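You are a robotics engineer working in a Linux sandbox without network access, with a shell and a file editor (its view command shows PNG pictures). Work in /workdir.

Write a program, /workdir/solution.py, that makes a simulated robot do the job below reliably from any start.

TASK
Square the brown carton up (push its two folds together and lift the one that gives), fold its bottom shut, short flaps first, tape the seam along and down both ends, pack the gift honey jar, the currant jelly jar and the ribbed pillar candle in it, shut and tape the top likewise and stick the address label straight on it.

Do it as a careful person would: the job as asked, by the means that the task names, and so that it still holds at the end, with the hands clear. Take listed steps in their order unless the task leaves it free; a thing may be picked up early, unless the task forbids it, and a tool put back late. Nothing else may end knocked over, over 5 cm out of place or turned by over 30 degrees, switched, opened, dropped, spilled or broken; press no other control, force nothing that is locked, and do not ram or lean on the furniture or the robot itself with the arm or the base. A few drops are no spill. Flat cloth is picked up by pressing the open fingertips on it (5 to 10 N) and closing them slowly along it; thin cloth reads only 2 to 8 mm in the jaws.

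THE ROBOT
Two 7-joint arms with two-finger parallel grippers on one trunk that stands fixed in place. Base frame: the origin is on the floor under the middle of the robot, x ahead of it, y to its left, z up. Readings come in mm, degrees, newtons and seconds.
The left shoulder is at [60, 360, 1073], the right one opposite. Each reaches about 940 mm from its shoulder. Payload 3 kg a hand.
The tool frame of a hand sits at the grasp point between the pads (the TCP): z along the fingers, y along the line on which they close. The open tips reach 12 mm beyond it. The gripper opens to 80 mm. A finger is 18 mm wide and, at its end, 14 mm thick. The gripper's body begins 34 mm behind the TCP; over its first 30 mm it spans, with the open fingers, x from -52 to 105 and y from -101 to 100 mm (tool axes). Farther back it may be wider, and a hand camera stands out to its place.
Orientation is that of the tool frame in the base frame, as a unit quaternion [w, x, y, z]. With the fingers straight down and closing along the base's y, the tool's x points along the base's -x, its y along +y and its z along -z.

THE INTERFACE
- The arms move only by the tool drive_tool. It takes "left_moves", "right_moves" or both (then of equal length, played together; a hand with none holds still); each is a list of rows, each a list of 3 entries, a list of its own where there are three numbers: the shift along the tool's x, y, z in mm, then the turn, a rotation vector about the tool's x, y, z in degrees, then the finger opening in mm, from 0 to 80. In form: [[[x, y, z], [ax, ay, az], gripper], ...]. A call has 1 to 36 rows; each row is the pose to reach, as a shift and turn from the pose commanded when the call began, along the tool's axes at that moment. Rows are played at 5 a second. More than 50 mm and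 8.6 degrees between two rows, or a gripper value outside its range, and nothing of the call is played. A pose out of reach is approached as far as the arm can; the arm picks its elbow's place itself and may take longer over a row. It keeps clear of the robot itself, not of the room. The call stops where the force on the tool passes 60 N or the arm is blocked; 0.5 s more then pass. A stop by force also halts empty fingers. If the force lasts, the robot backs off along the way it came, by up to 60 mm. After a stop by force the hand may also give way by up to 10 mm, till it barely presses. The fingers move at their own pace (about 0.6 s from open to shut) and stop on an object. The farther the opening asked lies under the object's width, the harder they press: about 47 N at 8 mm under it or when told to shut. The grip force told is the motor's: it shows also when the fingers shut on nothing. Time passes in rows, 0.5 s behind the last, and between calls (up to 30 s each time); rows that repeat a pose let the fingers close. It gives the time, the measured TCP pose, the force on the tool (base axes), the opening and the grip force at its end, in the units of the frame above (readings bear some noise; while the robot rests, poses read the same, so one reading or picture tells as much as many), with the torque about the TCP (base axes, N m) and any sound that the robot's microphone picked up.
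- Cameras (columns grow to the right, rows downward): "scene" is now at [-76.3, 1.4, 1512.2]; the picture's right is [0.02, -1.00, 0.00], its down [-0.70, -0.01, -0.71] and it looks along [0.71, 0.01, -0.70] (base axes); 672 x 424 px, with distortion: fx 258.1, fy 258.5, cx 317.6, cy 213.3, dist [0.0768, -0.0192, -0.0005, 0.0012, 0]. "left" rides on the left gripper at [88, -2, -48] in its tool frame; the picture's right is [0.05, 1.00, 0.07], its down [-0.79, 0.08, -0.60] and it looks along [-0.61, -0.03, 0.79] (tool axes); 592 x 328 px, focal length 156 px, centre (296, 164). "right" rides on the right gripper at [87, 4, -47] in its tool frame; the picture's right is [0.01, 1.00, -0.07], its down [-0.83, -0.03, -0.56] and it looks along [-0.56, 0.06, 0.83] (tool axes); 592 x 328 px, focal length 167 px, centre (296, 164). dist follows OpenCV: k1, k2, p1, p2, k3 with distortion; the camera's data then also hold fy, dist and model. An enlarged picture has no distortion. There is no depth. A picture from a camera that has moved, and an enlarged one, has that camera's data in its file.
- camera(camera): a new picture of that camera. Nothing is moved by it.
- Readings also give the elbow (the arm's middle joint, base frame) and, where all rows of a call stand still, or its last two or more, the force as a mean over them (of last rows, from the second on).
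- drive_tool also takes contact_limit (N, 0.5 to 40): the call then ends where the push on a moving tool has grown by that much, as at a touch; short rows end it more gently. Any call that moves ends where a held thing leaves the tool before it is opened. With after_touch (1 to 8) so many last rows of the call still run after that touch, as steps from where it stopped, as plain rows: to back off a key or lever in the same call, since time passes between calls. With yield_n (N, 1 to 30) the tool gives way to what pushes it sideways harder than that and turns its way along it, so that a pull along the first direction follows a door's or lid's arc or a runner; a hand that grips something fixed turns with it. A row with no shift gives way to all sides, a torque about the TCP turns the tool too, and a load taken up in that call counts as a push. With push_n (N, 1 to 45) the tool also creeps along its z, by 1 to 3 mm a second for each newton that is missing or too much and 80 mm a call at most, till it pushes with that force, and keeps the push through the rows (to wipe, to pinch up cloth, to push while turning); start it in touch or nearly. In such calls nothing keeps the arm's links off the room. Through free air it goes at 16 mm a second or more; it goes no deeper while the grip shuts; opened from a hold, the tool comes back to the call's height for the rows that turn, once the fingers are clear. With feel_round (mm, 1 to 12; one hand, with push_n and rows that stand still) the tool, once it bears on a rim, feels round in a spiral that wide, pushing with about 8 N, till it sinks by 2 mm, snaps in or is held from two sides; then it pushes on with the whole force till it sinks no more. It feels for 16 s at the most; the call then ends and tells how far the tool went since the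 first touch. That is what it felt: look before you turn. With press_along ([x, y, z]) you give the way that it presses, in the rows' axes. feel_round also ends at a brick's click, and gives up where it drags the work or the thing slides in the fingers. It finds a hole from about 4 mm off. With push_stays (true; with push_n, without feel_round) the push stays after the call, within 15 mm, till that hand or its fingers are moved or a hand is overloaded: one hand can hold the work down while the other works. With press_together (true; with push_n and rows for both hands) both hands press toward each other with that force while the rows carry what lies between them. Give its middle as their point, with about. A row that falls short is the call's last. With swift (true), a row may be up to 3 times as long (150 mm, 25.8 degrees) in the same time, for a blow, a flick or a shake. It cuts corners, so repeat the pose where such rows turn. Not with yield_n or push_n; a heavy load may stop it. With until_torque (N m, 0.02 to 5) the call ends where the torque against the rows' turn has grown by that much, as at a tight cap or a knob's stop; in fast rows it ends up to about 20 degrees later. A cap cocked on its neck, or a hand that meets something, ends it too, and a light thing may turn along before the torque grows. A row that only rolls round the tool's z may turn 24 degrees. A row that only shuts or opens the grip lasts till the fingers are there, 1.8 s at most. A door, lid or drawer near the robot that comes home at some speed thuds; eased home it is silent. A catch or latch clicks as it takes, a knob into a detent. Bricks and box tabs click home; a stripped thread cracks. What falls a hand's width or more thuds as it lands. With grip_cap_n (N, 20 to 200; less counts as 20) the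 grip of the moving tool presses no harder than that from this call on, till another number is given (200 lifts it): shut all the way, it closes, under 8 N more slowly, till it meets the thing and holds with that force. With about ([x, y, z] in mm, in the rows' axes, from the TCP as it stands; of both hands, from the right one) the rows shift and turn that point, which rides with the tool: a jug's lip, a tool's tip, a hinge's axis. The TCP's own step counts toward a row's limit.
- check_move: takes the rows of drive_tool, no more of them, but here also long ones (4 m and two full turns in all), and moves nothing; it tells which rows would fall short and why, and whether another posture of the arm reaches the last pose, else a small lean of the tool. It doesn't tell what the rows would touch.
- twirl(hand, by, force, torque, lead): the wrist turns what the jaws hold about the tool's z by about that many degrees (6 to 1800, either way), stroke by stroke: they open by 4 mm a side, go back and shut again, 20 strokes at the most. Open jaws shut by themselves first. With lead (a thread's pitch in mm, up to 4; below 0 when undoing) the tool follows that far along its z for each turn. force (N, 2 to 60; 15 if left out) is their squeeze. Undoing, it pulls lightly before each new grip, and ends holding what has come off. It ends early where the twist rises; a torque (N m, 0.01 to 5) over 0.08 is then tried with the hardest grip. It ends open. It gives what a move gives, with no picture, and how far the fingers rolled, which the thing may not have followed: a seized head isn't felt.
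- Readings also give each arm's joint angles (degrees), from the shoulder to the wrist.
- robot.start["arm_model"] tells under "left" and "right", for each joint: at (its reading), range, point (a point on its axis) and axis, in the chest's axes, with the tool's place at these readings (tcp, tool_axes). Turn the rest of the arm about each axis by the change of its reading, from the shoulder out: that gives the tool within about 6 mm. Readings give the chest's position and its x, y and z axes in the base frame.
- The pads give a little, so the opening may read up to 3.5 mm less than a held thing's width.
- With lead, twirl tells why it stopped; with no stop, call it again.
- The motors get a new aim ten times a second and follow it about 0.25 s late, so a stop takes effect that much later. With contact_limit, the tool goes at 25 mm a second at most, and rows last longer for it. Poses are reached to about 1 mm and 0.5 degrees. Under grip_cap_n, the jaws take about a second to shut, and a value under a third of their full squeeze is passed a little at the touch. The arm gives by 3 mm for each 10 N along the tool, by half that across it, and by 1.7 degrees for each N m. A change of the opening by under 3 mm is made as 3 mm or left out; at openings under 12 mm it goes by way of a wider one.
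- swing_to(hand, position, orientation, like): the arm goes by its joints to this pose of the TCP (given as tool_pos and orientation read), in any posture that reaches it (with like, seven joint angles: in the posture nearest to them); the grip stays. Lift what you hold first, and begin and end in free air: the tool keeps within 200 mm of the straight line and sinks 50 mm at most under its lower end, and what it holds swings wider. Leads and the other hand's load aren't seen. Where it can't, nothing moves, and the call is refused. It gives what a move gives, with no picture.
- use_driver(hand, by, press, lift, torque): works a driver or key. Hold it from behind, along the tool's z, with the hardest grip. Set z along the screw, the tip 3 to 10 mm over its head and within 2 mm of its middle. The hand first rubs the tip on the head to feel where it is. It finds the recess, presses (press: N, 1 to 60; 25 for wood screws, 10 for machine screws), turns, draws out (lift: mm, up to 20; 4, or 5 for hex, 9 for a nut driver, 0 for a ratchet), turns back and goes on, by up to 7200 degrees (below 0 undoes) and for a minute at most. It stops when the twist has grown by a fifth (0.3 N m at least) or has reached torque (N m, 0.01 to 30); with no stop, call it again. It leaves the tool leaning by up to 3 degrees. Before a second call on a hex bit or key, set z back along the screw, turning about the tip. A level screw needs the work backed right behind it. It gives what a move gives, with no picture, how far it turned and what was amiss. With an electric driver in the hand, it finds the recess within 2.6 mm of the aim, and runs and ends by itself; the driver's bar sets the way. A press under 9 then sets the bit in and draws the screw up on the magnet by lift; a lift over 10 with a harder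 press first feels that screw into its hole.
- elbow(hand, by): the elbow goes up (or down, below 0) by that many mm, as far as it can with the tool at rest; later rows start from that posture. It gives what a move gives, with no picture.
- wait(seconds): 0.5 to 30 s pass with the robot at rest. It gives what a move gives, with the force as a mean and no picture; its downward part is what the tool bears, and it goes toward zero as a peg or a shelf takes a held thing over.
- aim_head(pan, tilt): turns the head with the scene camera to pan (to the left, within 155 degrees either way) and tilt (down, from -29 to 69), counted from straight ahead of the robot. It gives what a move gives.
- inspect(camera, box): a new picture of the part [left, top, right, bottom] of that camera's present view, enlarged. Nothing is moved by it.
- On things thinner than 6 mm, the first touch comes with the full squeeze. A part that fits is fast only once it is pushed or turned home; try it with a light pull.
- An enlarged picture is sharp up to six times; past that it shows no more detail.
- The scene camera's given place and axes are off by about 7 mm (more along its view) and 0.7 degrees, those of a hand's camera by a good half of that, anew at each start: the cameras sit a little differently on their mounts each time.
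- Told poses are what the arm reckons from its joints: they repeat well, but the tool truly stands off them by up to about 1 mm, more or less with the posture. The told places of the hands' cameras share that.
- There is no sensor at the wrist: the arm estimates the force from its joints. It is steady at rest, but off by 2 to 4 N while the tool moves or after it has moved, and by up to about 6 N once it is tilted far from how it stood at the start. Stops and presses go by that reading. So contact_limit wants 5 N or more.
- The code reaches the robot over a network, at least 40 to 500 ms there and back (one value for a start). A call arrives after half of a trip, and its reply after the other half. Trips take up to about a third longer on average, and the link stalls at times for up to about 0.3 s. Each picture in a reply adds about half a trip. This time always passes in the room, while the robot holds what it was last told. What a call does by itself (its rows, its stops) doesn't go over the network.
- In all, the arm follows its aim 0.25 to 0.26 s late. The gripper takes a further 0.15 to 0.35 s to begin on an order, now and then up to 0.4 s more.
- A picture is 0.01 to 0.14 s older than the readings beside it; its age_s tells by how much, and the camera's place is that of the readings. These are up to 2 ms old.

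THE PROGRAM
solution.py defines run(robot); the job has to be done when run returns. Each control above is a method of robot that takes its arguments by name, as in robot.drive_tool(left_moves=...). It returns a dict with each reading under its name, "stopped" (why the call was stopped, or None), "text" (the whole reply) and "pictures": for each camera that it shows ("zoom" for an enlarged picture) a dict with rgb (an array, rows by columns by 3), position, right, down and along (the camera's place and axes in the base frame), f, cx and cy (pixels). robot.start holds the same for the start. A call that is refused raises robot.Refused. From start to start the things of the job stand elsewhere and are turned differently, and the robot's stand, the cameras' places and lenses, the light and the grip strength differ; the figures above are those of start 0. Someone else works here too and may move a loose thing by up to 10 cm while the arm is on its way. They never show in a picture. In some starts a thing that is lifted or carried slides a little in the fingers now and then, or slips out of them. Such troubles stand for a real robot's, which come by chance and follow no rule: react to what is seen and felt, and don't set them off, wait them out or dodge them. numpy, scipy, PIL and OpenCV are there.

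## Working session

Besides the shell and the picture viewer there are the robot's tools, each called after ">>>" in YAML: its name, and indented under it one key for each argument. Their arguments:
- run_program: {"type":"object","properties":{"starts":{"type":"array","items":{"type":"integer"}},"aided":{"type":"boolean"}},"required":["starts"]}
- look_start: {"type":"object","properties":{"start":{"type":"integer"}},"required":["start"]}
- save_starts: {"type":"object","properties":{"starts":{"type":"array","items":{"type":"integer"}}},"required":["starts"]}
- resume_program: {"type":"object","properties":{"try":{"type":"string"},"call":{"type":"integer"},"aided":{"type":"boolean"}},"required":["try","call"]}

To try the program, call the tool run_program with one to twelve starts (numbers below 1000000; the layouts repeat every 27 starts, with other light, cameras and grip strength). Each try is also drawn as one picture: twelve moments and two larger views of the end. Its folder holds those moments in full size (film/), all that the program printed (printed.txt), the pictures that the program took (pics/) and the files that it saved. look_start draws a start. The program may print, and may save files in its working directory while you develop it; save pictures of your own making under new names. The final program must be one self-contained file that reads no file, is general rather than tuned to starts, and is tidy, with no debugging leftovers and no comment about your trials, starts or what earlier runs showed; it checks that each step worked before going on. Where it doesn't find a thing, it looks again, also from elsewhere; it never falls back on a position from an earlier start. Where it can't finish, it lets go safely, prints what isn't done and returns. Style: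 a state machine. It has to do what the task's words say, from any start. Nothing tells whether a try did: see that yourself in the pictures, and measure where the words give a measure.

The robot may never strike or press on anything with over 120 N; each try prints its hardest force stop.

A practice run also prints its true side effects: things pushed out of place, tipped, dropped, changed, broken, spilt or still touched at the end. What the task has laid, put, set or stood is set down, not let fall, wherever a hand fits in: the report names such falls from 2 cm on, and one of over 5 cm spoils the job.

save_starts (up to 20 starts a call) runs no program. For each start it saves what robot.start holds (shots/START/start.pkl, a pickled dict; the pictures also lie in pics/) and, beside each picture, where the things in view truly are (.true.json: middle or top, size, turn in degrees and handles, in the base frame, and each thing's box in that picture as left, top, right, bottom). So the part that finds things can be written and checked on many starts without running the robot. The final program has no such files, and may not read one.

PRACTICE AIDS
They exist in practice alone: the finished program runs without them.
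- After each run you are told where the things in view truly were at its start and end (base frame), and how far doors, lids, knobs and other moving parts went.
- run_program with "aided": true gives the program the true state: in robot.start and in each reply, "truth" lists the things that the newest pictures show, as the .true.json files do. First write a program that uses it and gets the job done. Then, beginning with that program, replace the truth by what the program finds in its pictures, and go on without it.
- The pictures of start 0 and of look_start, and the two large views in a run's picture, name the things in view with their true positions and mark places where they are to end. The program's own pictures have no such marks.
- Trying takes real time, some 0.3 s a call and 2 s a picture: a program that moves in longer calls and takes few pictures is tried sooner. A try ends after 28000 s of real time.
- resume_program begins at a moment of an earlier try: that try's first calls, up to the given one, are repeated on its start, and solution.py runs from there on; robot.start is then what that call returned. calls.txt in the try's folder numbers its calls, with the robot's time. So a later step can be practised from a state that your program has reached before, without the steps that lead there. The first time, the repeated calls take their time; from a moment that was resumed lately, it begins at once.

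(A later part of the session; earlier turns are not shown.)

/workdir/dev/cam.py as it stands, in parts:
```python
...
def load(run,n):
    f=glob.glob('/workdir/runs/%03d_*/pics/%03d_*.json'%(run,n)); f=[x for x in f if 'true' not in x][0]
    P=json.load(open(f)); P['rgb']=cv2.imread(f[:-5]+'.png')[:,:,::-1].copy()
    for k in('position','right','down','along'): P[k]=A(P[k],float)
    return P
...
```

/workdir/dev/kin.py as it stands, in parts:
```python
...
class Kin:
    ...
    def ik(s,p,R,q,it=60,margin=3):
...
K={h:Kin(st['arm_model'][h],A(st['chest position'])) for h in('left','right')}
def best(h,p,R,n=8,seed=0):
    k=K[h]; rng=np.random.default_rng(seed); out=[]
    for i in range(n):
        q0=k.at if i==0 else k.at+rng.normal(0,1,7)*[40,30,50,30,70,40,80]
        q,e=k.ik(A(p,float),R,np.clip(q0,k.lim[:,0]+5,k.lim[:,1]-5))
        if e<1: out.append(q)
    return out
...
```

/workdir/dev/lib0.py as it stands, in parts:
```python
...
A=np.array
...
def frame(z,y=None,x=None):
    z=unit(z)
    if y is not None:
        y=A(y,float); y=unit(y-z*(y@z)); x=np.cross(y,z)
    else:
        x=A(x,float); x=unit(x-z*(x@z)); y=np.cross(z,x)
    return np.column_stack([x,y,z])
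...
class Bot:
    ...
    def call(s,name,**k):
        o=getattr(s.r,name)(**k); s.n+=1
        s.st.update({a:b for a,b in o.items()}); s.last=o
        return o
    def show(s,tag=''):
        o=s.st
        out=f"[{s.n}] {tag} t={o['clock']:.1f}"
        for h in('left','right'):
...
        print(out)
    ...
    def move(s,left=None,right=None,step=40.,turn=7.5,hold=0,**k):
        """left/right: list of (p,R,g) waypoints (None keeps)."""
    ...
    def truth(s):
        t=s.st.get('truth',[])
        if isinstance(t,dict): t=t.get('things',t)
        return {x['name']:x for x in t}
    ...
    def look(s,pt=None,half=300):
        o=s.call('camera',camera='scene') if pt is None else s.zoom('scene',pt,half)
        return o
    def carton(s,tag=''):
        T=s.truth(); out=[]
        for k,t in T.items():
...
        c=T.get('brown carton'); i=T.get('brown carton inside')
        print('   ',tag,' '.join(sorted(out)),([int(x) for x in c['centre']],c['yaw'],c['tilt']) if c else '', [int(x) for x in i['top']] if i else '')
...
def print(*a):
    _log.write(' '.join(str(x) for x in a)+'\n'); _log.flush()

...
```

View /tmp/m.png

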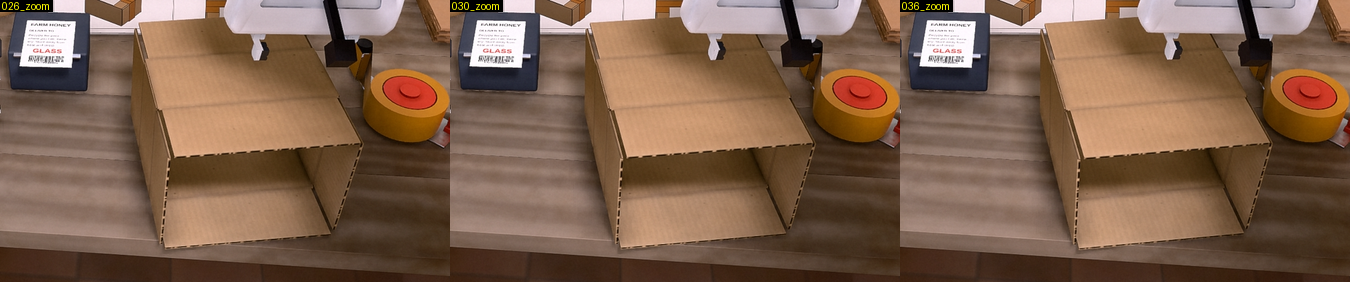

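```bash
cd /workdir && ls && cat dev/lib0.py && cat dev/e.py
```

```text
dev
pics
runs
shots
solution.py
start0
import numpy as np, json, math, pickle
from scipy.spatial.transform import Rotation as Rot
A=np.array
def unit(v):
    v=A(v,float); return v/np.linalg.norm(v)
def rot(axis,deg): return Rot.from_rotvec(unit(axis)*math.radians(deg)).as_matrix()
def Rz(d): return rot([0,0,1],d)
def frame(z,y=None,x=None):
    z=unit(z)
    if y is not None:
        y=A(y,float); y=unit(y-z*(y@z)); x=np.cross(y,z)
    else:
        x=A(x,float); x=unit(x-z*(x@z)); y=np.cross(z,x)
    return np.column_stack([x,y,z])
DOWN=frame([0,0,-1],[0,1,0])
def q2R(q): return Rot.from_quat([q[1],q[2],q[3],q[0]]).as_matrix()
def R2q(R):
    q=Rot.from_matrix(R).as_quat(); return [float(q[3]),float(q[0]),float(q[1]),float(q[2])]
def rvec(R): return np.degrees(Rot.from_matrix(R).as_rotvec())
def fromrv(v): return Rot.from_rotvec(np.radians(v)).as_matrix()
class Bot:
    def __init__(s,robot):
        s.r=robot; s.st=dict(robot.start); s.cmd={}; s.grip={}; s.n=0
        for h in('left','right'):
            s.sync(h); s.grip[h]=min(80.,max(0.,s.st[h+'_finger_gap']))
    def pose(s,h): return A(s.st[h+'_tool_pos'],float),q2R(s.st[h+'_orientation'])
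    def force(s,h): return A(s.st[h+'_force'],float)
    def gap(s,h): return s.st[h+'_finger_gap']
    def sync(s,h): s.cmd[h]=s.pose(h)
    def call(s,name,**k):
        o=getattr(s.r,name)(**k); s.n+=1
        s.st.update({a:b for a,b in o.items()}); s.last=o
        return o
    def show(s,tag=''):
        o=s.st
        out=f"[{s.n}] {tag} t={o['clock']:.1f}"
        for h in('left','right'):
            out+=f" | {h[0]} {' '.join('%.0f'%x for x in o[h+'_tool_pos'][:2])} {o[h+'_tool_pos'][2]:.1f} F {' '.join('%.0f'%x for x in o[h+'_force'])} g{o[h+'_finger_gap']:.0f}"
        if s.last.get('stopped'): out+=' STOP '+str(s.last['stopped'])[:110]
        print(out)
    def rows(s,h,poses):
        p0,R0=s.cmd[h]
        return [[[float(x) for x in R0.T@(p-p0)],[float(x) for x in rvec(R0.T@R)],float(g)] for p,R,g in poses]
    def move(s,left=None,right=None,step=40.,turn=7.5,hold=0,**k):
        """left/right: list of (p,R,g) waypoints (None keeps)."""
        W={h:w for h,w in(('left',left),('right',right)) if w is not None}
        n=max(len(w) for w in W.values())
        cur={h:(s.cmd[h][0],s.cmd[h][1],s.grip[h]) for h in W}; out={h:[] for h in W}
        for i in range(n):
            nx={}; m=1
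            for h,w in W.items():
                t=w[min(i,len(w)-1)]; t=tuple(t)+(None,)*(3-len(t))
                t=tuple(c if a is None else a for a,c in zip(t,cur[h])); t=(A(t[0],float),t[1],t[2]); nx[h]=t
                m=max(m,math.ceil(np.linalg.norm(t[0]-cur[h][0])/step-1e-6),math.ceil(np.linalg.norm(rvec(cur[h][1].T@t[1]))/turn-1e-6))
            for h in W:
                a,b=cur[h],nx[h]; v=rvec(a[1].T@b[1])
                for j in range(1,m+1): out[h].append((a[0]+(b[0]-a[0])*j/m,a[1]@fromrv(v*j/m),b[2]))
            cur=nx
        for h in W: out[h]+= [out[h][-1]]*hold
        N=len(out[h]); i=0
        while i<N:
            j=min(N,i+20 if N-i>36 else N)
            while any(np.linalg.norm(rvec(s.cmd[h][1].T@out[h][q][1]))>170 for h in W for q in range(i,j)): j-=1
            o=s.call('drive_tool',**{h+'_moves':s.rows(h,out[h][i:j]) for h in W},**k)
            if o['stopped']:
                for h in W: s.sync(h); s.grip[h]=out[h][i][2]
                return o
            for h in W: s.cmd[h]=out[h][j-1][:2]; s.grip[h]=out[h][j-1][2]
            i=j
        return o
    def go(s,h,p=None,R=None,g=None,**k): return s.move(**{h:[(p,R,g)]},**k)
    def swing(s,h,p,R,like=None):
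        k={} if like is None else {'like':[float(x) for x in like]}
        o=s.call('swing_to',hand=h,position=[float(x) for x in p],orientation=R2q(R),**k); s.sync(h); return o
    def truth(s):
        t=s.st.get('truth',[])
        if isinstance(t,dict): t=t.get('things',t)
        return {x['name']:x for x in t}
    def caminfo(s,h):
        if not hasattr(s,'ci'): s.ci={}
        if h not in s.ci:
            o=s.r.start
            if h not in o.get('pictures',{}): o=s.call('camera',camera=h); P=o['pictures'][h]; o=s.st
            else: P=o['pictures'][h]
            s.ci[h]=(P,None if h=='scene' else (A(o[h+'_tool_pos'],float),q2R(o[h+'_orientation'])))
        return s.ci[h]
    def mount(s,h):
        P,(p,R)=s.caminfo(h)
        return R.T@(P['position']-p), R.T@np.column_stack([P['right'],P['down'],P['along']])
    def campose(s,h,eye,target,xdir):
        """tool pose which puts the hand camera at eye looking at target, tool x roughly along xdir"""
        t,C=s.mount(h); z=unit(A(target,float)-eye); F=frame(z,x=xdir); G=frame(C[:,2],x=[1,0,0])
        R=F@G.T; return A(eye,float)-R@t,R
    def zoom(s,cam,pt,half):
        if cam=='scene': P=s.caminfo('scene')[0]; c=P['position']; C=np.column_stack([P['right'],P['down'],P['along']]); W,H=672,424
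        else:
            t,C=s.mount(cam); p,R=s.pose(cam); c=p+R@t; C=R@C; P=s.caminfo(cam)[0]; W,H=592,328
        q=C.T@(A(pt,float)-c); u=P['cx']+P['f']*q[0]/q[2]; v=P['cy']+P['f']*q[1]/q[2]; w=P['f']*half/q[2]; hh=w*H/W
        box=[max(0,u-w),max(0,v-hh),min(W,u+w),min(H,v+hh)]
        return s.call('inspect',camera=cam,box=[int(x) for x in box])['pictures']['zoom']
    def look(s,pt=None,half=300):
        o=s.call('camera',camera='scene') if pt is None else s.zoom('scene',pt,half)
        return o
    def carton(s,tag=''):
        T=s.truth(); out=[]
        for k,t in T.items():
            if 'now' in t and (abs(t['now'])>.9 and 'back wall' not in k and 'right wall' not in k): out.append(k[13:].replace(' bottom flap','B').replace(' top flap','T').replace(' wall','W')+f"={t['now']:.0f}")
        c=T.get('brown carton'); i=T.get('brown carton inside')
        print('   ',tag,' '.join(sorted(out)),([int(x) for x in c['centre']],c['yaw'],c['tilt']) if c else '', [int(x) for x in i['top']] if i else '')
_log=open('log.txt','w')
def print(*a):
    _log.write(' '.join(str(x) for x in a)+'\n'); _log.flush()

Z=A([0,0,1.])
def S(d): return math.sin(math.radians(d))
def C(d): return math.cos(math.radians(d))
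def run(robot):
    b=Bot(robot)
    zt=b.truth()['brown carton inside']['top'][2]-83
    def geo():
        T=b.truth(); c=T['brown carton inside']
        u=A([C(c['yaw']),S(c['yaw']),0]); v=np.cross(Z,u); c0=A(c['top'])+42*v; c0[2]=zt
        return u,c0-110*u,c0+110*u,c0+270*u
    def left(pt,tl):
        R=frame(-Z*C(tl)+u*S(tl),x=-u); return pt+Z*18*max(0,S(tl))-R@A([-9,0,12]),R,40
    def right(pt,al,g):
        R=frame(-Z*C(al)-u*S(al),y=-u); return pt-R@A([0,-g/2,12]),R,g
    u,L,H,F=geo(); hr=9.5
    pl=L-u*15+Z*.2; pr=F+u*12+Z*hr
    b.move(left=[left(pl+Z*h,8) for h in(200,30,0)],right=[right(pr+Z*h,9,80) for h in(200,30,0)])
    b.move(left=[left(L+u*4,8)],right=[right(F-u*5+Z*hr,9,80)],step=5,hold=2); b.show()
    def pose(th,pre,dz=0):
        d=160*(1-C(th)); back=max(0,5-81*C(th)/S(th))
        return left(L+u*((d+pre)*.6-back),np.interp(th,[30,70],[8,33])),right(F-u*(d+pre)*.4+Z*(np.interp(th,[2,30,60,90],[hr-5.6,1,-1,-4])+160*S(th)+dz),np.interp(th,[30,70],[9,5.7]),80)
    b.look(H+Z*50,300)
    for seq in((5,10,15,20),(30,40,50,60),(70,80),(90,),(100,),(108,)):
        W=[pose(th,np.interp(th,[10,40],[11,3])) for th in seq]
        b.move(left=[w[0] for w in W],right=[w[1] for w in W],step=10,hold=1); b.show(seq[-1]); b.carton()
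    p,R=b.cmd['left']; b.move(left=[(p-u*30+Z*10,),(p-u*150+Z*150,)]); b.show(); b.look(H+Z*50,300); b.carton()
    Hh=F-u*(160*(1-C(108))+3)*.4-u*160*C(108)
    def top(th,dz): return right(Hh+u*160*C(min(th,125))+Z*(160*S(th)-1+dz),5.7,80)
    for th in(120,135,150):
        b.move(right=[top(th-7,-4),top(th,-4)],step=10,hold=1); b.show(th); b.carton()
    b.look(H+Z*50,300)
    for mx in(160,170,178,None):
        b.move(right=[top(th,0) for th in (140,130,120,110,100,90)]+[top(90,30)],step=10,hold=1); b.carton('released')
        if mx is None: break
        b.look(H+Z*50,300)
        T=b.truth(); th0=T['brown carton left wall']['now']; u,L,Hh,F=geo(); Hh=Hh+u*3
        if th0<80: break
        b.move(right=[top(th0,30),top(th0,-4)]+[top(th,-4) for th in np.linspace(th0,mx,12)],step=10,hold=2); b.show(mx); b.carton()
    b.look(H+Z*50,300); b.carton()
```

View /workdir/start0/pics/000_scene.png

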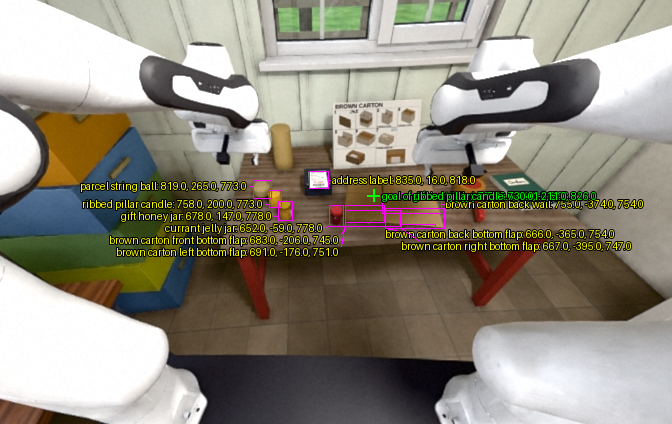

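```bash
cd /workdir && ls runs runs/017* && cat runs/017*/calls.txt | cut -c1-150 && cat dev/last.sh dev/mont.py && dev/last.sh && python dev/mont.py -c 3 -w 500 all
```

```text
runs:
002_start1
003_start1
004_start1
005_start1
006_start9
007_start9
008_start9
009_start9
010_start9
011_start9
012_start18
013_start18
014_start18
015_start18
016_start18
017_start18

runs/017_start18:
calls.txt
film
film.png
log.txt
pics
printed.txt
solution.py
1 4.0 s drive_tool
2 6.0 s drive_tool
3 6.2 s inspect
4 8.7 s drive_tool
5 11.9 s drive_tool
6 13.6 s drive_tool
7 14.9 s drive_tool
8 16.3 s drive_tool
9 17.6 s drive_tool
10 19.7 s drive_tool
11 20.0 s inspect
12 21.8 s drive_tool
13 23.6 s drive_tool
14 25.3 s drive_tool
15 25.5 s inspect
16 30.0 s drive_tool
17 30.3 s inspect
18 36.4 s drive_tool
19 40.8 s drive_tool
20 41.0 s inspect
21 47.3 s drive_tool
22 51.7 s drive_tool
23 51.9 s inspect
24 56.8 s drive_tool
25 58.6 s drive_tool
26 63.0 s drive_tool
27 63.2 s inspect
#!/bin/bash
d=$(ls -d /workdir/runs/* | sort -t/ -k4 -n | tail -1); cat $d/log.txt
#!/usr/bin/env python3
"""mont.py [-c cols] [-w width] files/ids... -> /tmp/m.png (ids are picture numbers in the latest run)"""
import sys,glob,os
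from PIL import Image,ImageDraw
a=sys.argv[1:]; cols=2; w=672; run=sorted(glob.glob('/workdir/runs/*'),key=lambda s:int(os.path.basename(s).split('_')[0]))[-1]; out='/tmp/m.png'
while a and a[0].startswith('-'):
    if a[0]=='-c': cols=int(a[1])
    if a[0]=='-w': w=int(a[1])
    if a[0]=='-o': out=a[1]
    if a[0]=='-r': run=glob.glob('/workdir/runs/%03d_*'%int(a[1]))[0]
    a=a[2:]
fs=[]
allp=sorted(glob.glob(run+'/pics/*.png'),key=lambda s:int(os.path.basename(s).split('_')[0]))
for x in a:
    if x=='all': fs+=[f for f in allp if not os.path.basename(f).startswith('000')]
    elif x.startswith('last'): fs+=allp[-int(x[4:]):]
    elif x.isdigit(): fs+=sorted(glob.glob(run+'/pics/%03d_*.png'%int(x)))
    elif os.path.exists(x): fs.append(x)
    else: fs+=sorted(glob.glob(run+'/'+x))
ims=[]
for f in fs:
    im=Image.open(f).convert('RGB'); im=im.resize((w,int(im.height*w/im.width)),Image.LANCZOS)
    d=ImageDraw.Draw(im); t=os.path.basename(f)[:-4]; d.rectangle([0,0,6*len(t)+4,11],fill='black'); d.text((2,0),t,fill='yellow'); ims.append(im)
rows=[ims[i:i+cols] for i in range(0,len(ims),cols)]
M=Image.new('RGB',(w*min(cols,len(ims)),sum(max(i.height for i in r) for r in rows))); y=0
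for r in rows:
    for k,i in enumerate(r): M.paste(i,(k*w,y))
    y+=max(i.height for i in r)
M.save(out); print(run,M.size,[os.path.basename(f) for f in fs])
[2]  t=6.0 | l 648 96 752.1 F -2 8 2 g40 | r 697 -253 766.3 F 1 -9 -1 g80
[4] 20 t=8.7 | l 650 90 751.9 F -2 9 3 g40 | r 697 -251 814.6 F 1 -7 1 g80
     leftW=17 ([667, -29, 742], -82.0, 1) [625, -33, 824]
[5] 60 t=11.9 | l 655 52 753.6 F -1 9 0 g40 | r 693 -222 896.0 F -1 -5 7 g80
     leftW=61 ([672, -70, 744], -82.0, 2) [631, -78, 825]
[6] 80 t=13.6 | l 659 22 753.8 F -3 8 -1 g40 | r 691 -200 915.0 F -2 -3 11 g80
     leftW=82 ([677, -100, 745], -82.0, 2) [636, -110, 827]
[7] 90 t=14.9 | l 661 13 753.7 F -3 12 0 g40 | r 690 -191 918.0 F 1 -6 12 g80
     leftW=90 ([680, -114, 745], -82.0, 2) [639, -124, 827]
[8] 100 t=16.3 | l 661 8 753.6 F 0 6 -1 g40 | r 688 -178 916.3 F -1 -2 14 g80
     leftW=103 ([682, -134, 746], -81.0, 3) [641, -144, 827]
[9] 108 t=17.6 | l 661 5 754.1 F 0 4 -2 g40 | r 686 -167 910.3 F -2 0 13 g80
     leftW=112 ([684, -148, 746], -81.0, 3) [643, -158, 828]
[10]  t=19.7 | l 640 153 904.0 F -0 1 -1 g40 | r 685 -168 902.8 F 0 -1 2 g80
     leftW=111 ([684, -149, 740], -81.0, 0) [642, -155, 822]
[12] 120 t=21.8 | l 640 153 903.9 F 0 1 -2 g40 | r 681 -137 888.6 F -1 -1 2 g80
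     leftW=123 ([683, -145, 740], -81.0, 0) [642, -152, 822]
[13] 135 t=23.6 | l 640 153 904.0 F -1 1 -2 g40 | r 680 -126 866.7 F -3 -1 9 g80
     leftW=135 ([684, -151, 740], -81.0, 0) [643, -157, 822]
[14] 150 t=25.3 | l 640 153 903.8 F -0 2 -1 g40 | r 682 -124 864.4 F -1 2 5 g80 STOP stopped in row 5 (right hand): the force on the tool passed its limit at 66 N (the readings are from after the
     leftW=135 ([685, -148, 740], -81.0, 0) [644, -154, 822]
    released leftW=86 ([684, -148, 740], -81.0, 0) [642, -155, 822]
[18] 160 t=36.4 | l 640 153 903.7 F -0 0 -1 g40 | r 684 -131 865.2 F -0 3 6 g80 STOP stopped in row 27 (right hand): the force on the tool passed its limit at 68 N (the readings are from after th
     leftW=135 ([685, -157, 740], -81.0, 0) [643, -163, 822]
    released leftW=90 ([684, -156, 740], -81.0, 0) [642, -162, 822]
[21] 170 t=47.3 | l 640 154 904.2 F -1 2 -1 g40 | r 684 -136 864.4 F -3 0 5 g80 STOP stopped in row 28 (right hand): the force on the tool passed its limit at 80 N (the readings are from after th
     leftW=135 ([685, -161, 740], -81.0, 0) [643, -168, 822]
    released leftW=92 ([685, -162, 740], -81.0, 0) [643, -169, 822]
[25] 178 t=58.6 | l 640 154 903.6 F -1 2 -2 g40 | r 686 -144 865.3 F -2 1 4 g80 STOP stopped in row 6 (right hand): the force on the tool passed its limit at 80 N (the readings are from after the
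     leftW=135 ([686, -171, 740], -80.0, 0) [645, -178, 822]
    released leftW=93 ([685, -171, 740], -80.0, 0) [643, -178, 822]
     leftW=93 ([685, -171, 740], -80.0, 0) [643, -178, 822]
/workdir/runs/017_start18 (1500, 939) ['004_zoom.png', '014_zoom.png', '019_zoom.png', '022_zoom.png', '026_zoom.png', '030_zoom.png', '036_zoom.png']
```

View /tmp/m.png

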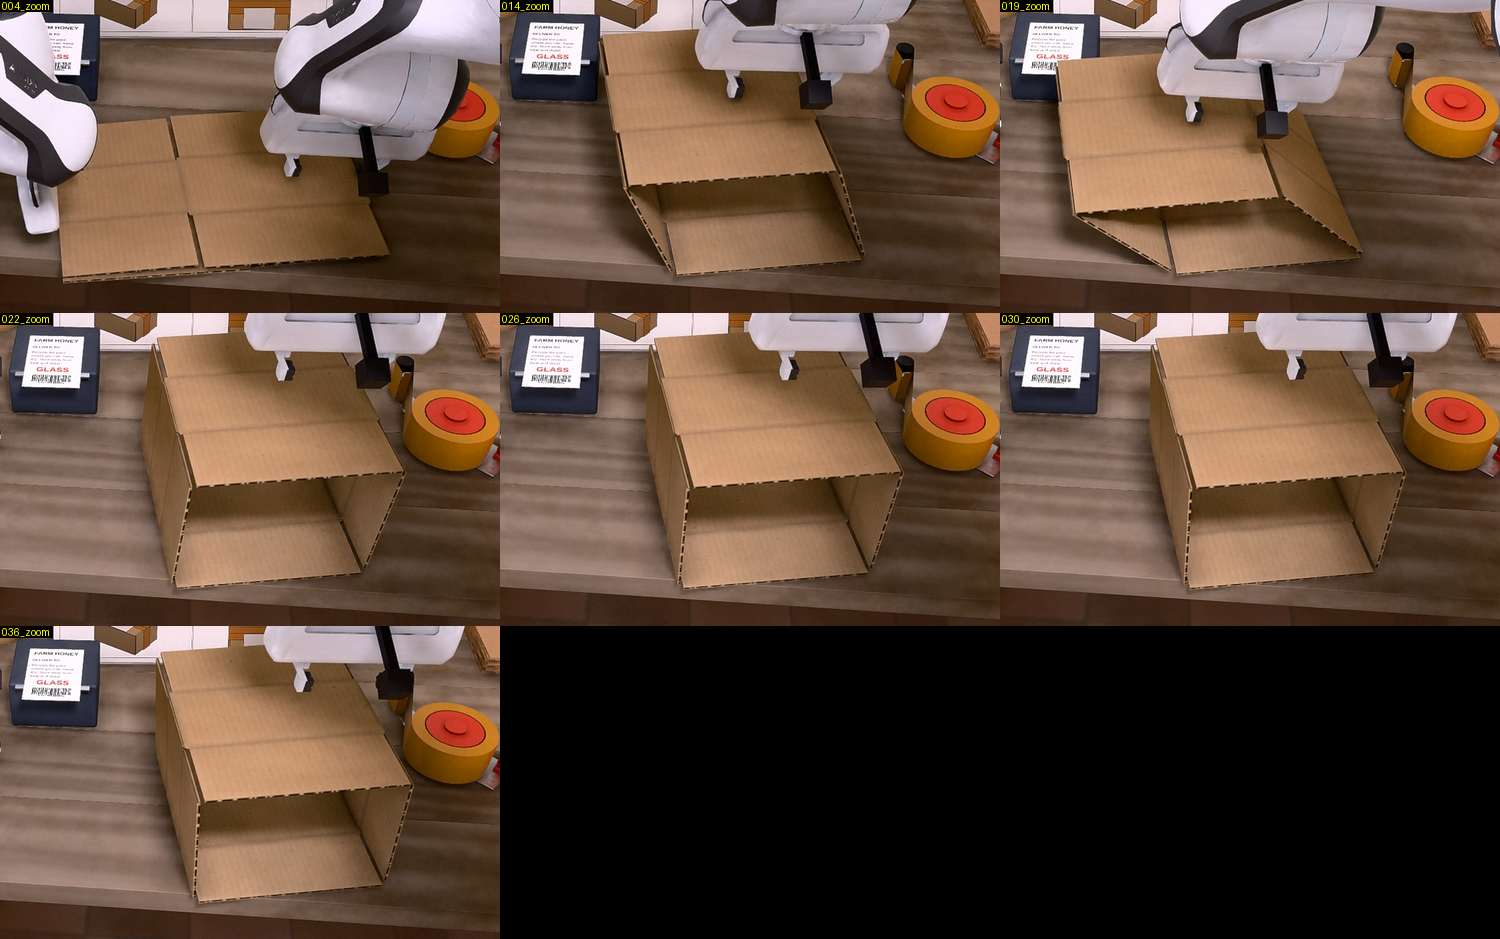

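```bash
cd /workdir && cat shots/18/*scene*.true.json 2>/dev/null | head -c 6000 || ls shots/18; ls shots/18 pics | head -30; cat dev/kin.py dev/cam.py
```

```text
pics:

shots/18:
pics
start.pkl
import numpy as np,pickle,sys
sys.path.insert(0,'/workdir/dev')
from lib0 import *
class Kin:
    def __init__(s,m,chest):
        s.at=A(m['at']); s.lim=A(m['range']); s.pt=A(m['point'])+chest; s.ax=A([unit(a) for a in m['axis']]); s.tcp=A(m['tcp'])+chest
        U,_,V=np.linalg.svd(A(m['tool_axes']).T); s.R=U@V
    def fk(s,q):
        Rs=Rot.from_rotvec(s.ax*np.radians(q-s.at)[:,None]).as_matrix()
        R=np.eye(3);t=np.zeros(3);P=[];Z=[]
        for i in range(7):
            P.append(R@s.pt[i]+t);Z.append(R@s.ax[i]); t=t+R@(s.pt[i]-Rs[i]@s.pt[i]); R=R@Rs[i]
        return R@s.tcp+t,R@s.R,A(P),A(Z)
    def ik(s,p,R,q,it=60,margin=3):
        q=A(q,float).copy()
        for _ in range(it):
            c,C,P,Z=s.fk(q); e=np.r_[p-c,300*Rot.from_matrix(R@C.T).as_rotvec()]
            if np.linalg.norm(e)<.3: break
            J=np.vstack([np.cross(Z,c-P).T,300*Z.T]); w=np.ones(7)
            for _ in range(3):
                Jw=J*w; d=np.degrees(w*(Jw.T@np.linalg.solve(Jw@Jw.T+200*np.eye(6),e)))
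                d*=min(1,15/np.abs(d).max()); bad=((q+d<s.lim[:,0]+margin)|(q+d>s.lim[:,1]-margin))&(w>0)
                if not bad.any(): break
                w[bad]=0
            q=np.clip(q+d,s.lim[:,0]+margin,s.lim[:,1]-margin)
        return q,np.linalg.norm(e)
st=pickle.load(open('/workdir/shots/1/start.pkl','rb'))
K={h:Kin(st['arm_model'][h],A(st['chest position'])) for h in('left','right')}
def best(h,p,R,n=8,seed=0):
    k=K[h]; rng=np.random.default_rng(seed); out=[]
    for i in range(n):
        q0=k.at if i==0 else k.at+rng.normal(0,1,7)*[40,30,50,30,70,40,80]
        q,e=k.ik(A(p,float),R,np.clip(q0,k.lim[:,0]+5,k.lim[:,1]-5))
        if e<1: out.append(q)
    return out
if __name__=='__main__':
    np.set_printoptions(suppress=True,precision=0,linewidth=200)
    print(K['right'].fk(np.zeros(7))[2])
    for name,R,z in(('down',DOWN,750),('down',DOWN,850),('down',DOWN,1000)):
        print(name,z)
        for y in(-360,-160,40,240):
            xs=[x for x in range(300,1000,20) if K['right'].ik(A([x,y,z]),R,K['right'].at)[1]<1]
            print(y,xs[:1],xs[-1:])
import json,numpy as np,cv2,glob
A=np.array
def load(run,n):
    f=glob.glob('/workdir/runs/%03d_*/pics/%03d_*.json'%(run,n)); f=[x for x in f if 'true' not in x][0]
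    P=json.load(open(f)); P['rgb']=cv2.imread(f[:-5]+'.png')[:,:,::-1].copy()
    for k in('position','right','down','along'): P[k]=A(P[k],float)
    return P
def ray(P,u,v):
    d=P['right']*(u-P['cx'])/P['f']+P['down']*(v-P['cy'])/P.get('fy',P['f'])+P['along']; return d/np.linalg.norm(d)
def hit(P,u,v,z):
    d=ray(P,u,v); return P['position']+d*(z-P['position'][2])/d[2]
def tri(obs):
    M=np.zeros((3,3));b=np.zeros(3)
    for P,u,v in obs:
        d=ray(P,u,v); Q=np.eye(3)-np.outer(d,d); M+=Q; b+=Q@P['position']
    return np.linalg.solve(M,b)
def proj(P,X):
    q=(A(X,float)-P['position'])@np.column_stack([P['right'],P['down'],P['along']])
    x,y=q[...,0]/q[...,2],q[...,1]/q[...,2]
    if 'dist' in P:
        k1,k2,p1,p2,k3=P['dist']; r=x*x+y*y; s=1+k1*r+k2*r*r+k3*r**3
        x,y=x*s+2*p1*x*y+p2*(r+2*x*x),y*s+p1*(r+2*y*y)+2*p2*x*y
    return np.stack([P['cx']+P['f']*x,P['cy']+P.get('fy',P['f'])*y],-1)
def rect(P,o,ex,ey,xr,yr,s):
    xs=np.arange(xr[0],xr[1],1/s); ys=np.arange(yr[1],yr[0],-1/s); X,Y=np.meshgrid(xs,ys)
    uv=proj(P,A(o)+X[...,None]*A(ex)+Y[...,None]*A(ey)).astype(np.float32)
    return cv2.remap(P['rgb'],uv[...,0],uv[...,1],cv2.INTER_LINEAR)
```

```bash
cd /workdir && cat > dev/reach1.py <<'EOF'
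import sys; sys.path.insert(0,'/workdir/dev')
from kin import *
import builtins; print=builtins.print
np.set_printoptions(suppress=True,precision=0,linewidth=200)
Z=A([0,0,1.])
def S(d): return math.sin(math.radians(d))
def C(d): return math.cos(math.radians(d))
def gunpose(c,s,psi,opt,gx=-45):
    X=-Z*C(psi)-s*S(psi); Y=-s*C(psi)+Z*S(psi); Zg=np.cross(X,Y)
    p=c+X*(gx-142)+Y*(36)
    return p,np.column_stack([-X*opt,Y*opt,-Zg])
def path(c0,s,top,opt):
    P=[(-160,-40,-25),(-122,-50,-25),(-122,0,-25),(-100,12,-20),(0,12,-10),(60,12,30),(110,12,60),(122,-50,60),(122,-50,35),(170,-40,35)]
    return [gunpose(A([c0[0],c0[1],top])+s*a+Z*b,s,psi,opt) for a,b,psi in P]
k=K['right']; print(k.lim.T)
for opt in(1,-1):
  for al in(90,120,135,150,165,180):
    s=A([C(al),S(al),0])
    for c0 in((660,-100),(660,-200),(700,-150)):
        res=[]
        for top in(918,840):
            W=path(c0,s,top,opt); bestm=-99;bq=None
            for q in best('right',*W[4],n=8):
                m=99; 
                for seq in(W[4::-1],W[4:]):
                    qq=q
                    for p,R in seq:
                        qq,e=k.ik(p,R,qq); m=min(m,-e if e>1 else min((qq-k.lim[:,0]).min(),(k.lim[:,1]-qq).min()))
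                if m>bestm: bestm=m;bq=q
            res.append((round(bestm),bq))
        print(opt,al,c0,res[0][0],res[1][0],res[0][1])
EOF
python dev/reach1.py
python - <<'EOF'
import json,glob
for n in range(20):
    f=glob.glob(f'/workdir/shots/{n}/pics/*scene*.true.json')[0]; T=json.load(open(f)); T=T if isinstance(T,list) else T.get('things',T)
    T={t['name']:t for t in T}
    def c(k,key='centre'):
        t=T.get(k); 
        return '-' if not t else '%d,%d'%tuple((t.get(key) or t.get('top'))[:2])+('/%d'%t['yaw'] if k in('brown carton','tape gun','address label') else '')
    print(n,*[k[:6]+':'+c(k) for k in T if 'flap' not in k and 'wall' not in k and 'inside' not in k and 'goal' not in k])
EOF
```

```text
[[-164.  -99. -164.    6. -164.  -33. -209.]
 [ 164.   99.  164.  174.  164.  179.  119.]]
1 90 (660, -100) -43 -32 [   5.    0.   17.  132. -149.   47.  -12.]
1 90 (660, -200) -99 -99 None
1 90 (700, -150) -79 -30 [   3.    4.   12.  127. -158.   44.   -7.]
1 120 (660, -100) -58 -43 [-41.  10.  57. 124. 158.  40.  18.]
1 120 (660, -200) -80 -29 [ -2.   3.   6. 130. 144.  48.  36.]
1 120 (700, -150) -74 -44 [  1.  10.   9. 120. 149.  43.  32.]
1 135 (660, -100) -47 -16 [-32.  14.  46. 120. 133.  45.  36.]
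1 135 (660, -200) -30 4 [ 16.   8. -17. 125. 125.  60.  49.]
1 135 (700, -150) -41 -10 [-28.  18.  37. 114. 124.  46.  42.]
1 150 (660, -100) 6 8 [-28.  19.  40. 114. 111.  52.  49.]
1 150 (660, -200) 11 13 [ 16.  15. -21. 117. 112.  74.  57.]
1 150 (700, -150) 16 19 [-26.  24.  33. 107. 104.  55.  54.]
1 165 (660, -100) -6 -15 [-25.  27.  37. 105.  93.  62.  59.]
1 165 (660, -200) -11 -19 [ 15.  23. -22. 107. 103.  88.  62.]
1 165 (700, -150) -43 -50 [-6. 28.  9. 97. 96. 74. 64.]
1 180 (660, -100) -61 -66 [-3. 31. 11. 93. 89. 82. 66.]
1 180 (660, -200) -58 -65 [ 13.  32. -23.  93.  96. 102.  66.]
1 180 (700, -150) -95 -99 [-21.  41.  30.  83.  74.  78.  71.]
-1 90 (660, -100) -99 -99 None
-1 90 (660, -200) -99 -99 None
-1 90 (700, -150) -99 -99 None
-1 120 (660, -100) -58 -93 [  29.    6.  -14.  125.  158.   43. -152.]
-1 120 (660, -200) -82 -99 [ -29.    3.   34.  129.  144.   47. -146.]
-1 120 (700, -150) -77 -99 [ -35.   14.   46.  119.  149.   39. -156.]
-1 135 (660, -100) -86 -99 [  19.   10.   -7.  121.  135.   51. -137.]
-1 135 (660, -200) -72 -90 [  13.    8.  -13.  125.  125.   59. -132.]
-1 135 (700, -150) -68 -95 [ -18.   16.   26.  114.  126.   49. -136.]
-1 150 (660, -100) -45 -56 [  12.   15.   -4.  115.  118.   62. -127.]
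-1 150 (660, -200) 5 -26 [ 111.  -49.  -97.  116.   78.   31. -127.]
-1 150 (700, -150) 4 -23 [   4.   20.   -2.  108.  112.   65. -123.]
-1 165 (660, -100) -5 -15 [  53.   35.  -57.  107.  122.   93. -113.]
-1 165 (660, -200) -9 -16 [114. -95. -85. 112. -14.  29. -67.]
-1 165 (700, -150) -43 -50 [  -6.   28.    9.   97.   96.   74. -116.]
-1 180 (660, -100) -60 -67 [  -2.   31.    9.   93.   89.   83. -114.]
-1 180 (660, -200) -55 -63 [121. -93. -85.  99.  -7.  51. -73.]
-1 180 (700, -150) -95 -99 [  -3.   38.    5.   83.   88.   88. -110.]
0 brown :772,-215/-96 gift h:678,147 curran:652,-59 ribbed:758,200 addres:835,16/-85 parcel:819,265
1 brown :719,-215/-92 gift h:610,0 curran:874,180 ribbed:697,44 addres:831,14/-125 parcel:766,198 label :852,-1 red ta:704,-648
2 brown :696,-253/-98 gift h:735,-83 curran:754,133 ribbed:701,3 addres:849,11/-117 parcel:737,223 label :872,-1
3 brown :680,-236/-79 gift h:690,-37 curran:639,101 ribbed:598,13 addres:861,-31/-98
4 brown :705,-210/-73 gift h:625,153 curran:647,36 ribbed:747,155 addres:799,15/-82 parcel:755,330 label :825,19
5 gift h:814,135 curran:656,23 ribbed:703,75 addres:830,26/-85 parcel:796,332 red ta:818,-624
6 brown :717,-391/-71 gift h:776,47 curran:683,3 ribbed:695,-139 addres:871,-102/-94 label :897,-104 parcel:876,200
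7 gift h:621,-4 curran:726,-41 ribbed:714,130 addres:861,44/-103 red ta:716,-586
8 gift h:812,178 curran:626,36 ribbed:718,15 addres:864,39/-96 parcel:877,343 label :889,37
9 gift h:807,313 curran:709,159 ribbed:638,315 addres:903,125/-94 parcel:789,449
10 brown :751,-98/-85 gift h:816,256 curran:730,106 ribbed:603,277 addres:827,146/-86 parcel:783,366 label :853,148
11 brown :670,-159/-75 gift h:650,47 curran:648,228 ribbed:624,122 addres:855,105/-114 parcel:716,402
12 brown :629,-263/-63 gift h:785,79 curran:586,-28 ribbed:683,98 addres:793,-45/-93 parcel:728,262
13 gift h:698,105 curran:591,45 ribbed:569,-91 addres:782,-66/-80
14 gift h:664,-61 curran:886,61 ribbed:720,119 addres:851,-83/-108
15 gift h:637,263 curran:774,178 ribbed:675,74 addres:853,103/-93 parcel:806,387
16 gift h:879,52 curran:790,117 ribbed:643,31 addres:853,-47/-97 parcel:777,263 red ta:690,-666
17 gift h:710,127 curran:751,347 ribbed:637,105 addres:871,158/-89 parcel:750,454
18 brown :665,-23/-82 gift h:597,284 curran:688,265 ribbed:762,195 addres:863,104/-89 parcel:775,404
19 brown :751,-225/-84 gift h:690,101 curran:613,121 ribbed:641,-17 addres:803,30/-90 parcel:812,301 label :829,30/workdir/dev/kin.py:22: RuntimeWarning: divide by zero encountered in scalar divide
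  d*=min(1,15/np.abs(d).max()); bad=((q+d<s.lim[:,0]+margin)|(q+d>s.lim[:,1]-margin))&(w>0)
```

```bash
cd /workdir
cat > dev/common.py <<'EOF'

Z=A([0,0,1.])
def S(d): return math.sin(math.radians(d))
def C(d): return math.cos(math.radians(d))
def H(d): return A([C(d),S(d),0.])
def clamp(c,u,rho,half,tau=45,g=30):
    """poses (left,right); rho>0 leans the hands' backs toward +v"""
    v=np.cross(Z,u); r=Z*C(rho)+v*S(rho); out=[]
    for sg in(-1,1):
        i=-sg*u; R=frame(i*C(tau)-r*S(tau),x=-(r*C(tau)+i*S(tau)))
        out.append((c-i*half-R@A([-9,0,12]),R,g))
    return out
def both(b,W,**k): return b.move(left=[w[0] for w in W],right=[w[1] for w in W],**k)
def things(b):
    for k,t in b.truth().items():
        if 'flap' not in k and 'wall' not in k: print('   ',k,{a:x for a,x in t.items() if a not in('name','box','picture')})
EOF
cat > dev/e.py <<'EOF'
def run(robot):
    b=Bot(robot); b.call('camera',camera='scene'); things(b)
    T=b.truth(); zt=T['brown carton inside']['top'][2]-83; c=T['brown carton inside']
    u=H(c['yaw']); v=np.cross(Z,u); c0=A(c['top'])+42*v; c0[2]=zt
    ax=c0+Z*105-u*4
    p,R=b.cmd['right']; b.move(right=[(p+Z*80,)])
    both(b,[clamp(ax+Z*170,u,0,150),clamp(ax+Z*120,u,-45,135),clamp(ax,u,-45,130)]); b.show('beside'); b.look(ax,350)
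    for half in(112,108,105):
        both(b,[clamp(ax,u,-45,half)],step=6,hold=2); b.show(half); b.carton()
    up=A([660,-100,zt+190])
    both(b,[clamp(ax+Z*30,u,-45,105),clamp(up,u,-45,105)],step=20,hold=1); b.show('up'); b.carton()
    both(b,[clamp(up,u,r,105) for r in np.linspace(-45,45,13)[1:]],hold=1); b.show('turned'); b.carton(); b.look(up,350)
    dn=A([up[0]+20,up[1],zt+131])
    both(b,[clamp(dn+Z*8,u,45,105),clamp(dn,u,45,105)],step=12,hold=1); b.show('down'); b.carton()
    both(b,[clamp(dn,u,45,115),clamp(dn,u,45,140),clamp(dn+Z*200,u,0,200)],step=20); b.show('off'); b.look(up,350); b.carton(); things(b)
    print(b.st['left_joint angles'],b.st['right_joint angles'])
EOF
cat > dev/mk.sh <<'EOF'
#!/bin/bash
cd /workdir; cat dev/lib0.py dev/common.py dev/e.py > solution.py; python -m py_compile solution.py
EOF
chmod +x dev/mk.sh; dev/mk.sh
```

```text
(no output)
```

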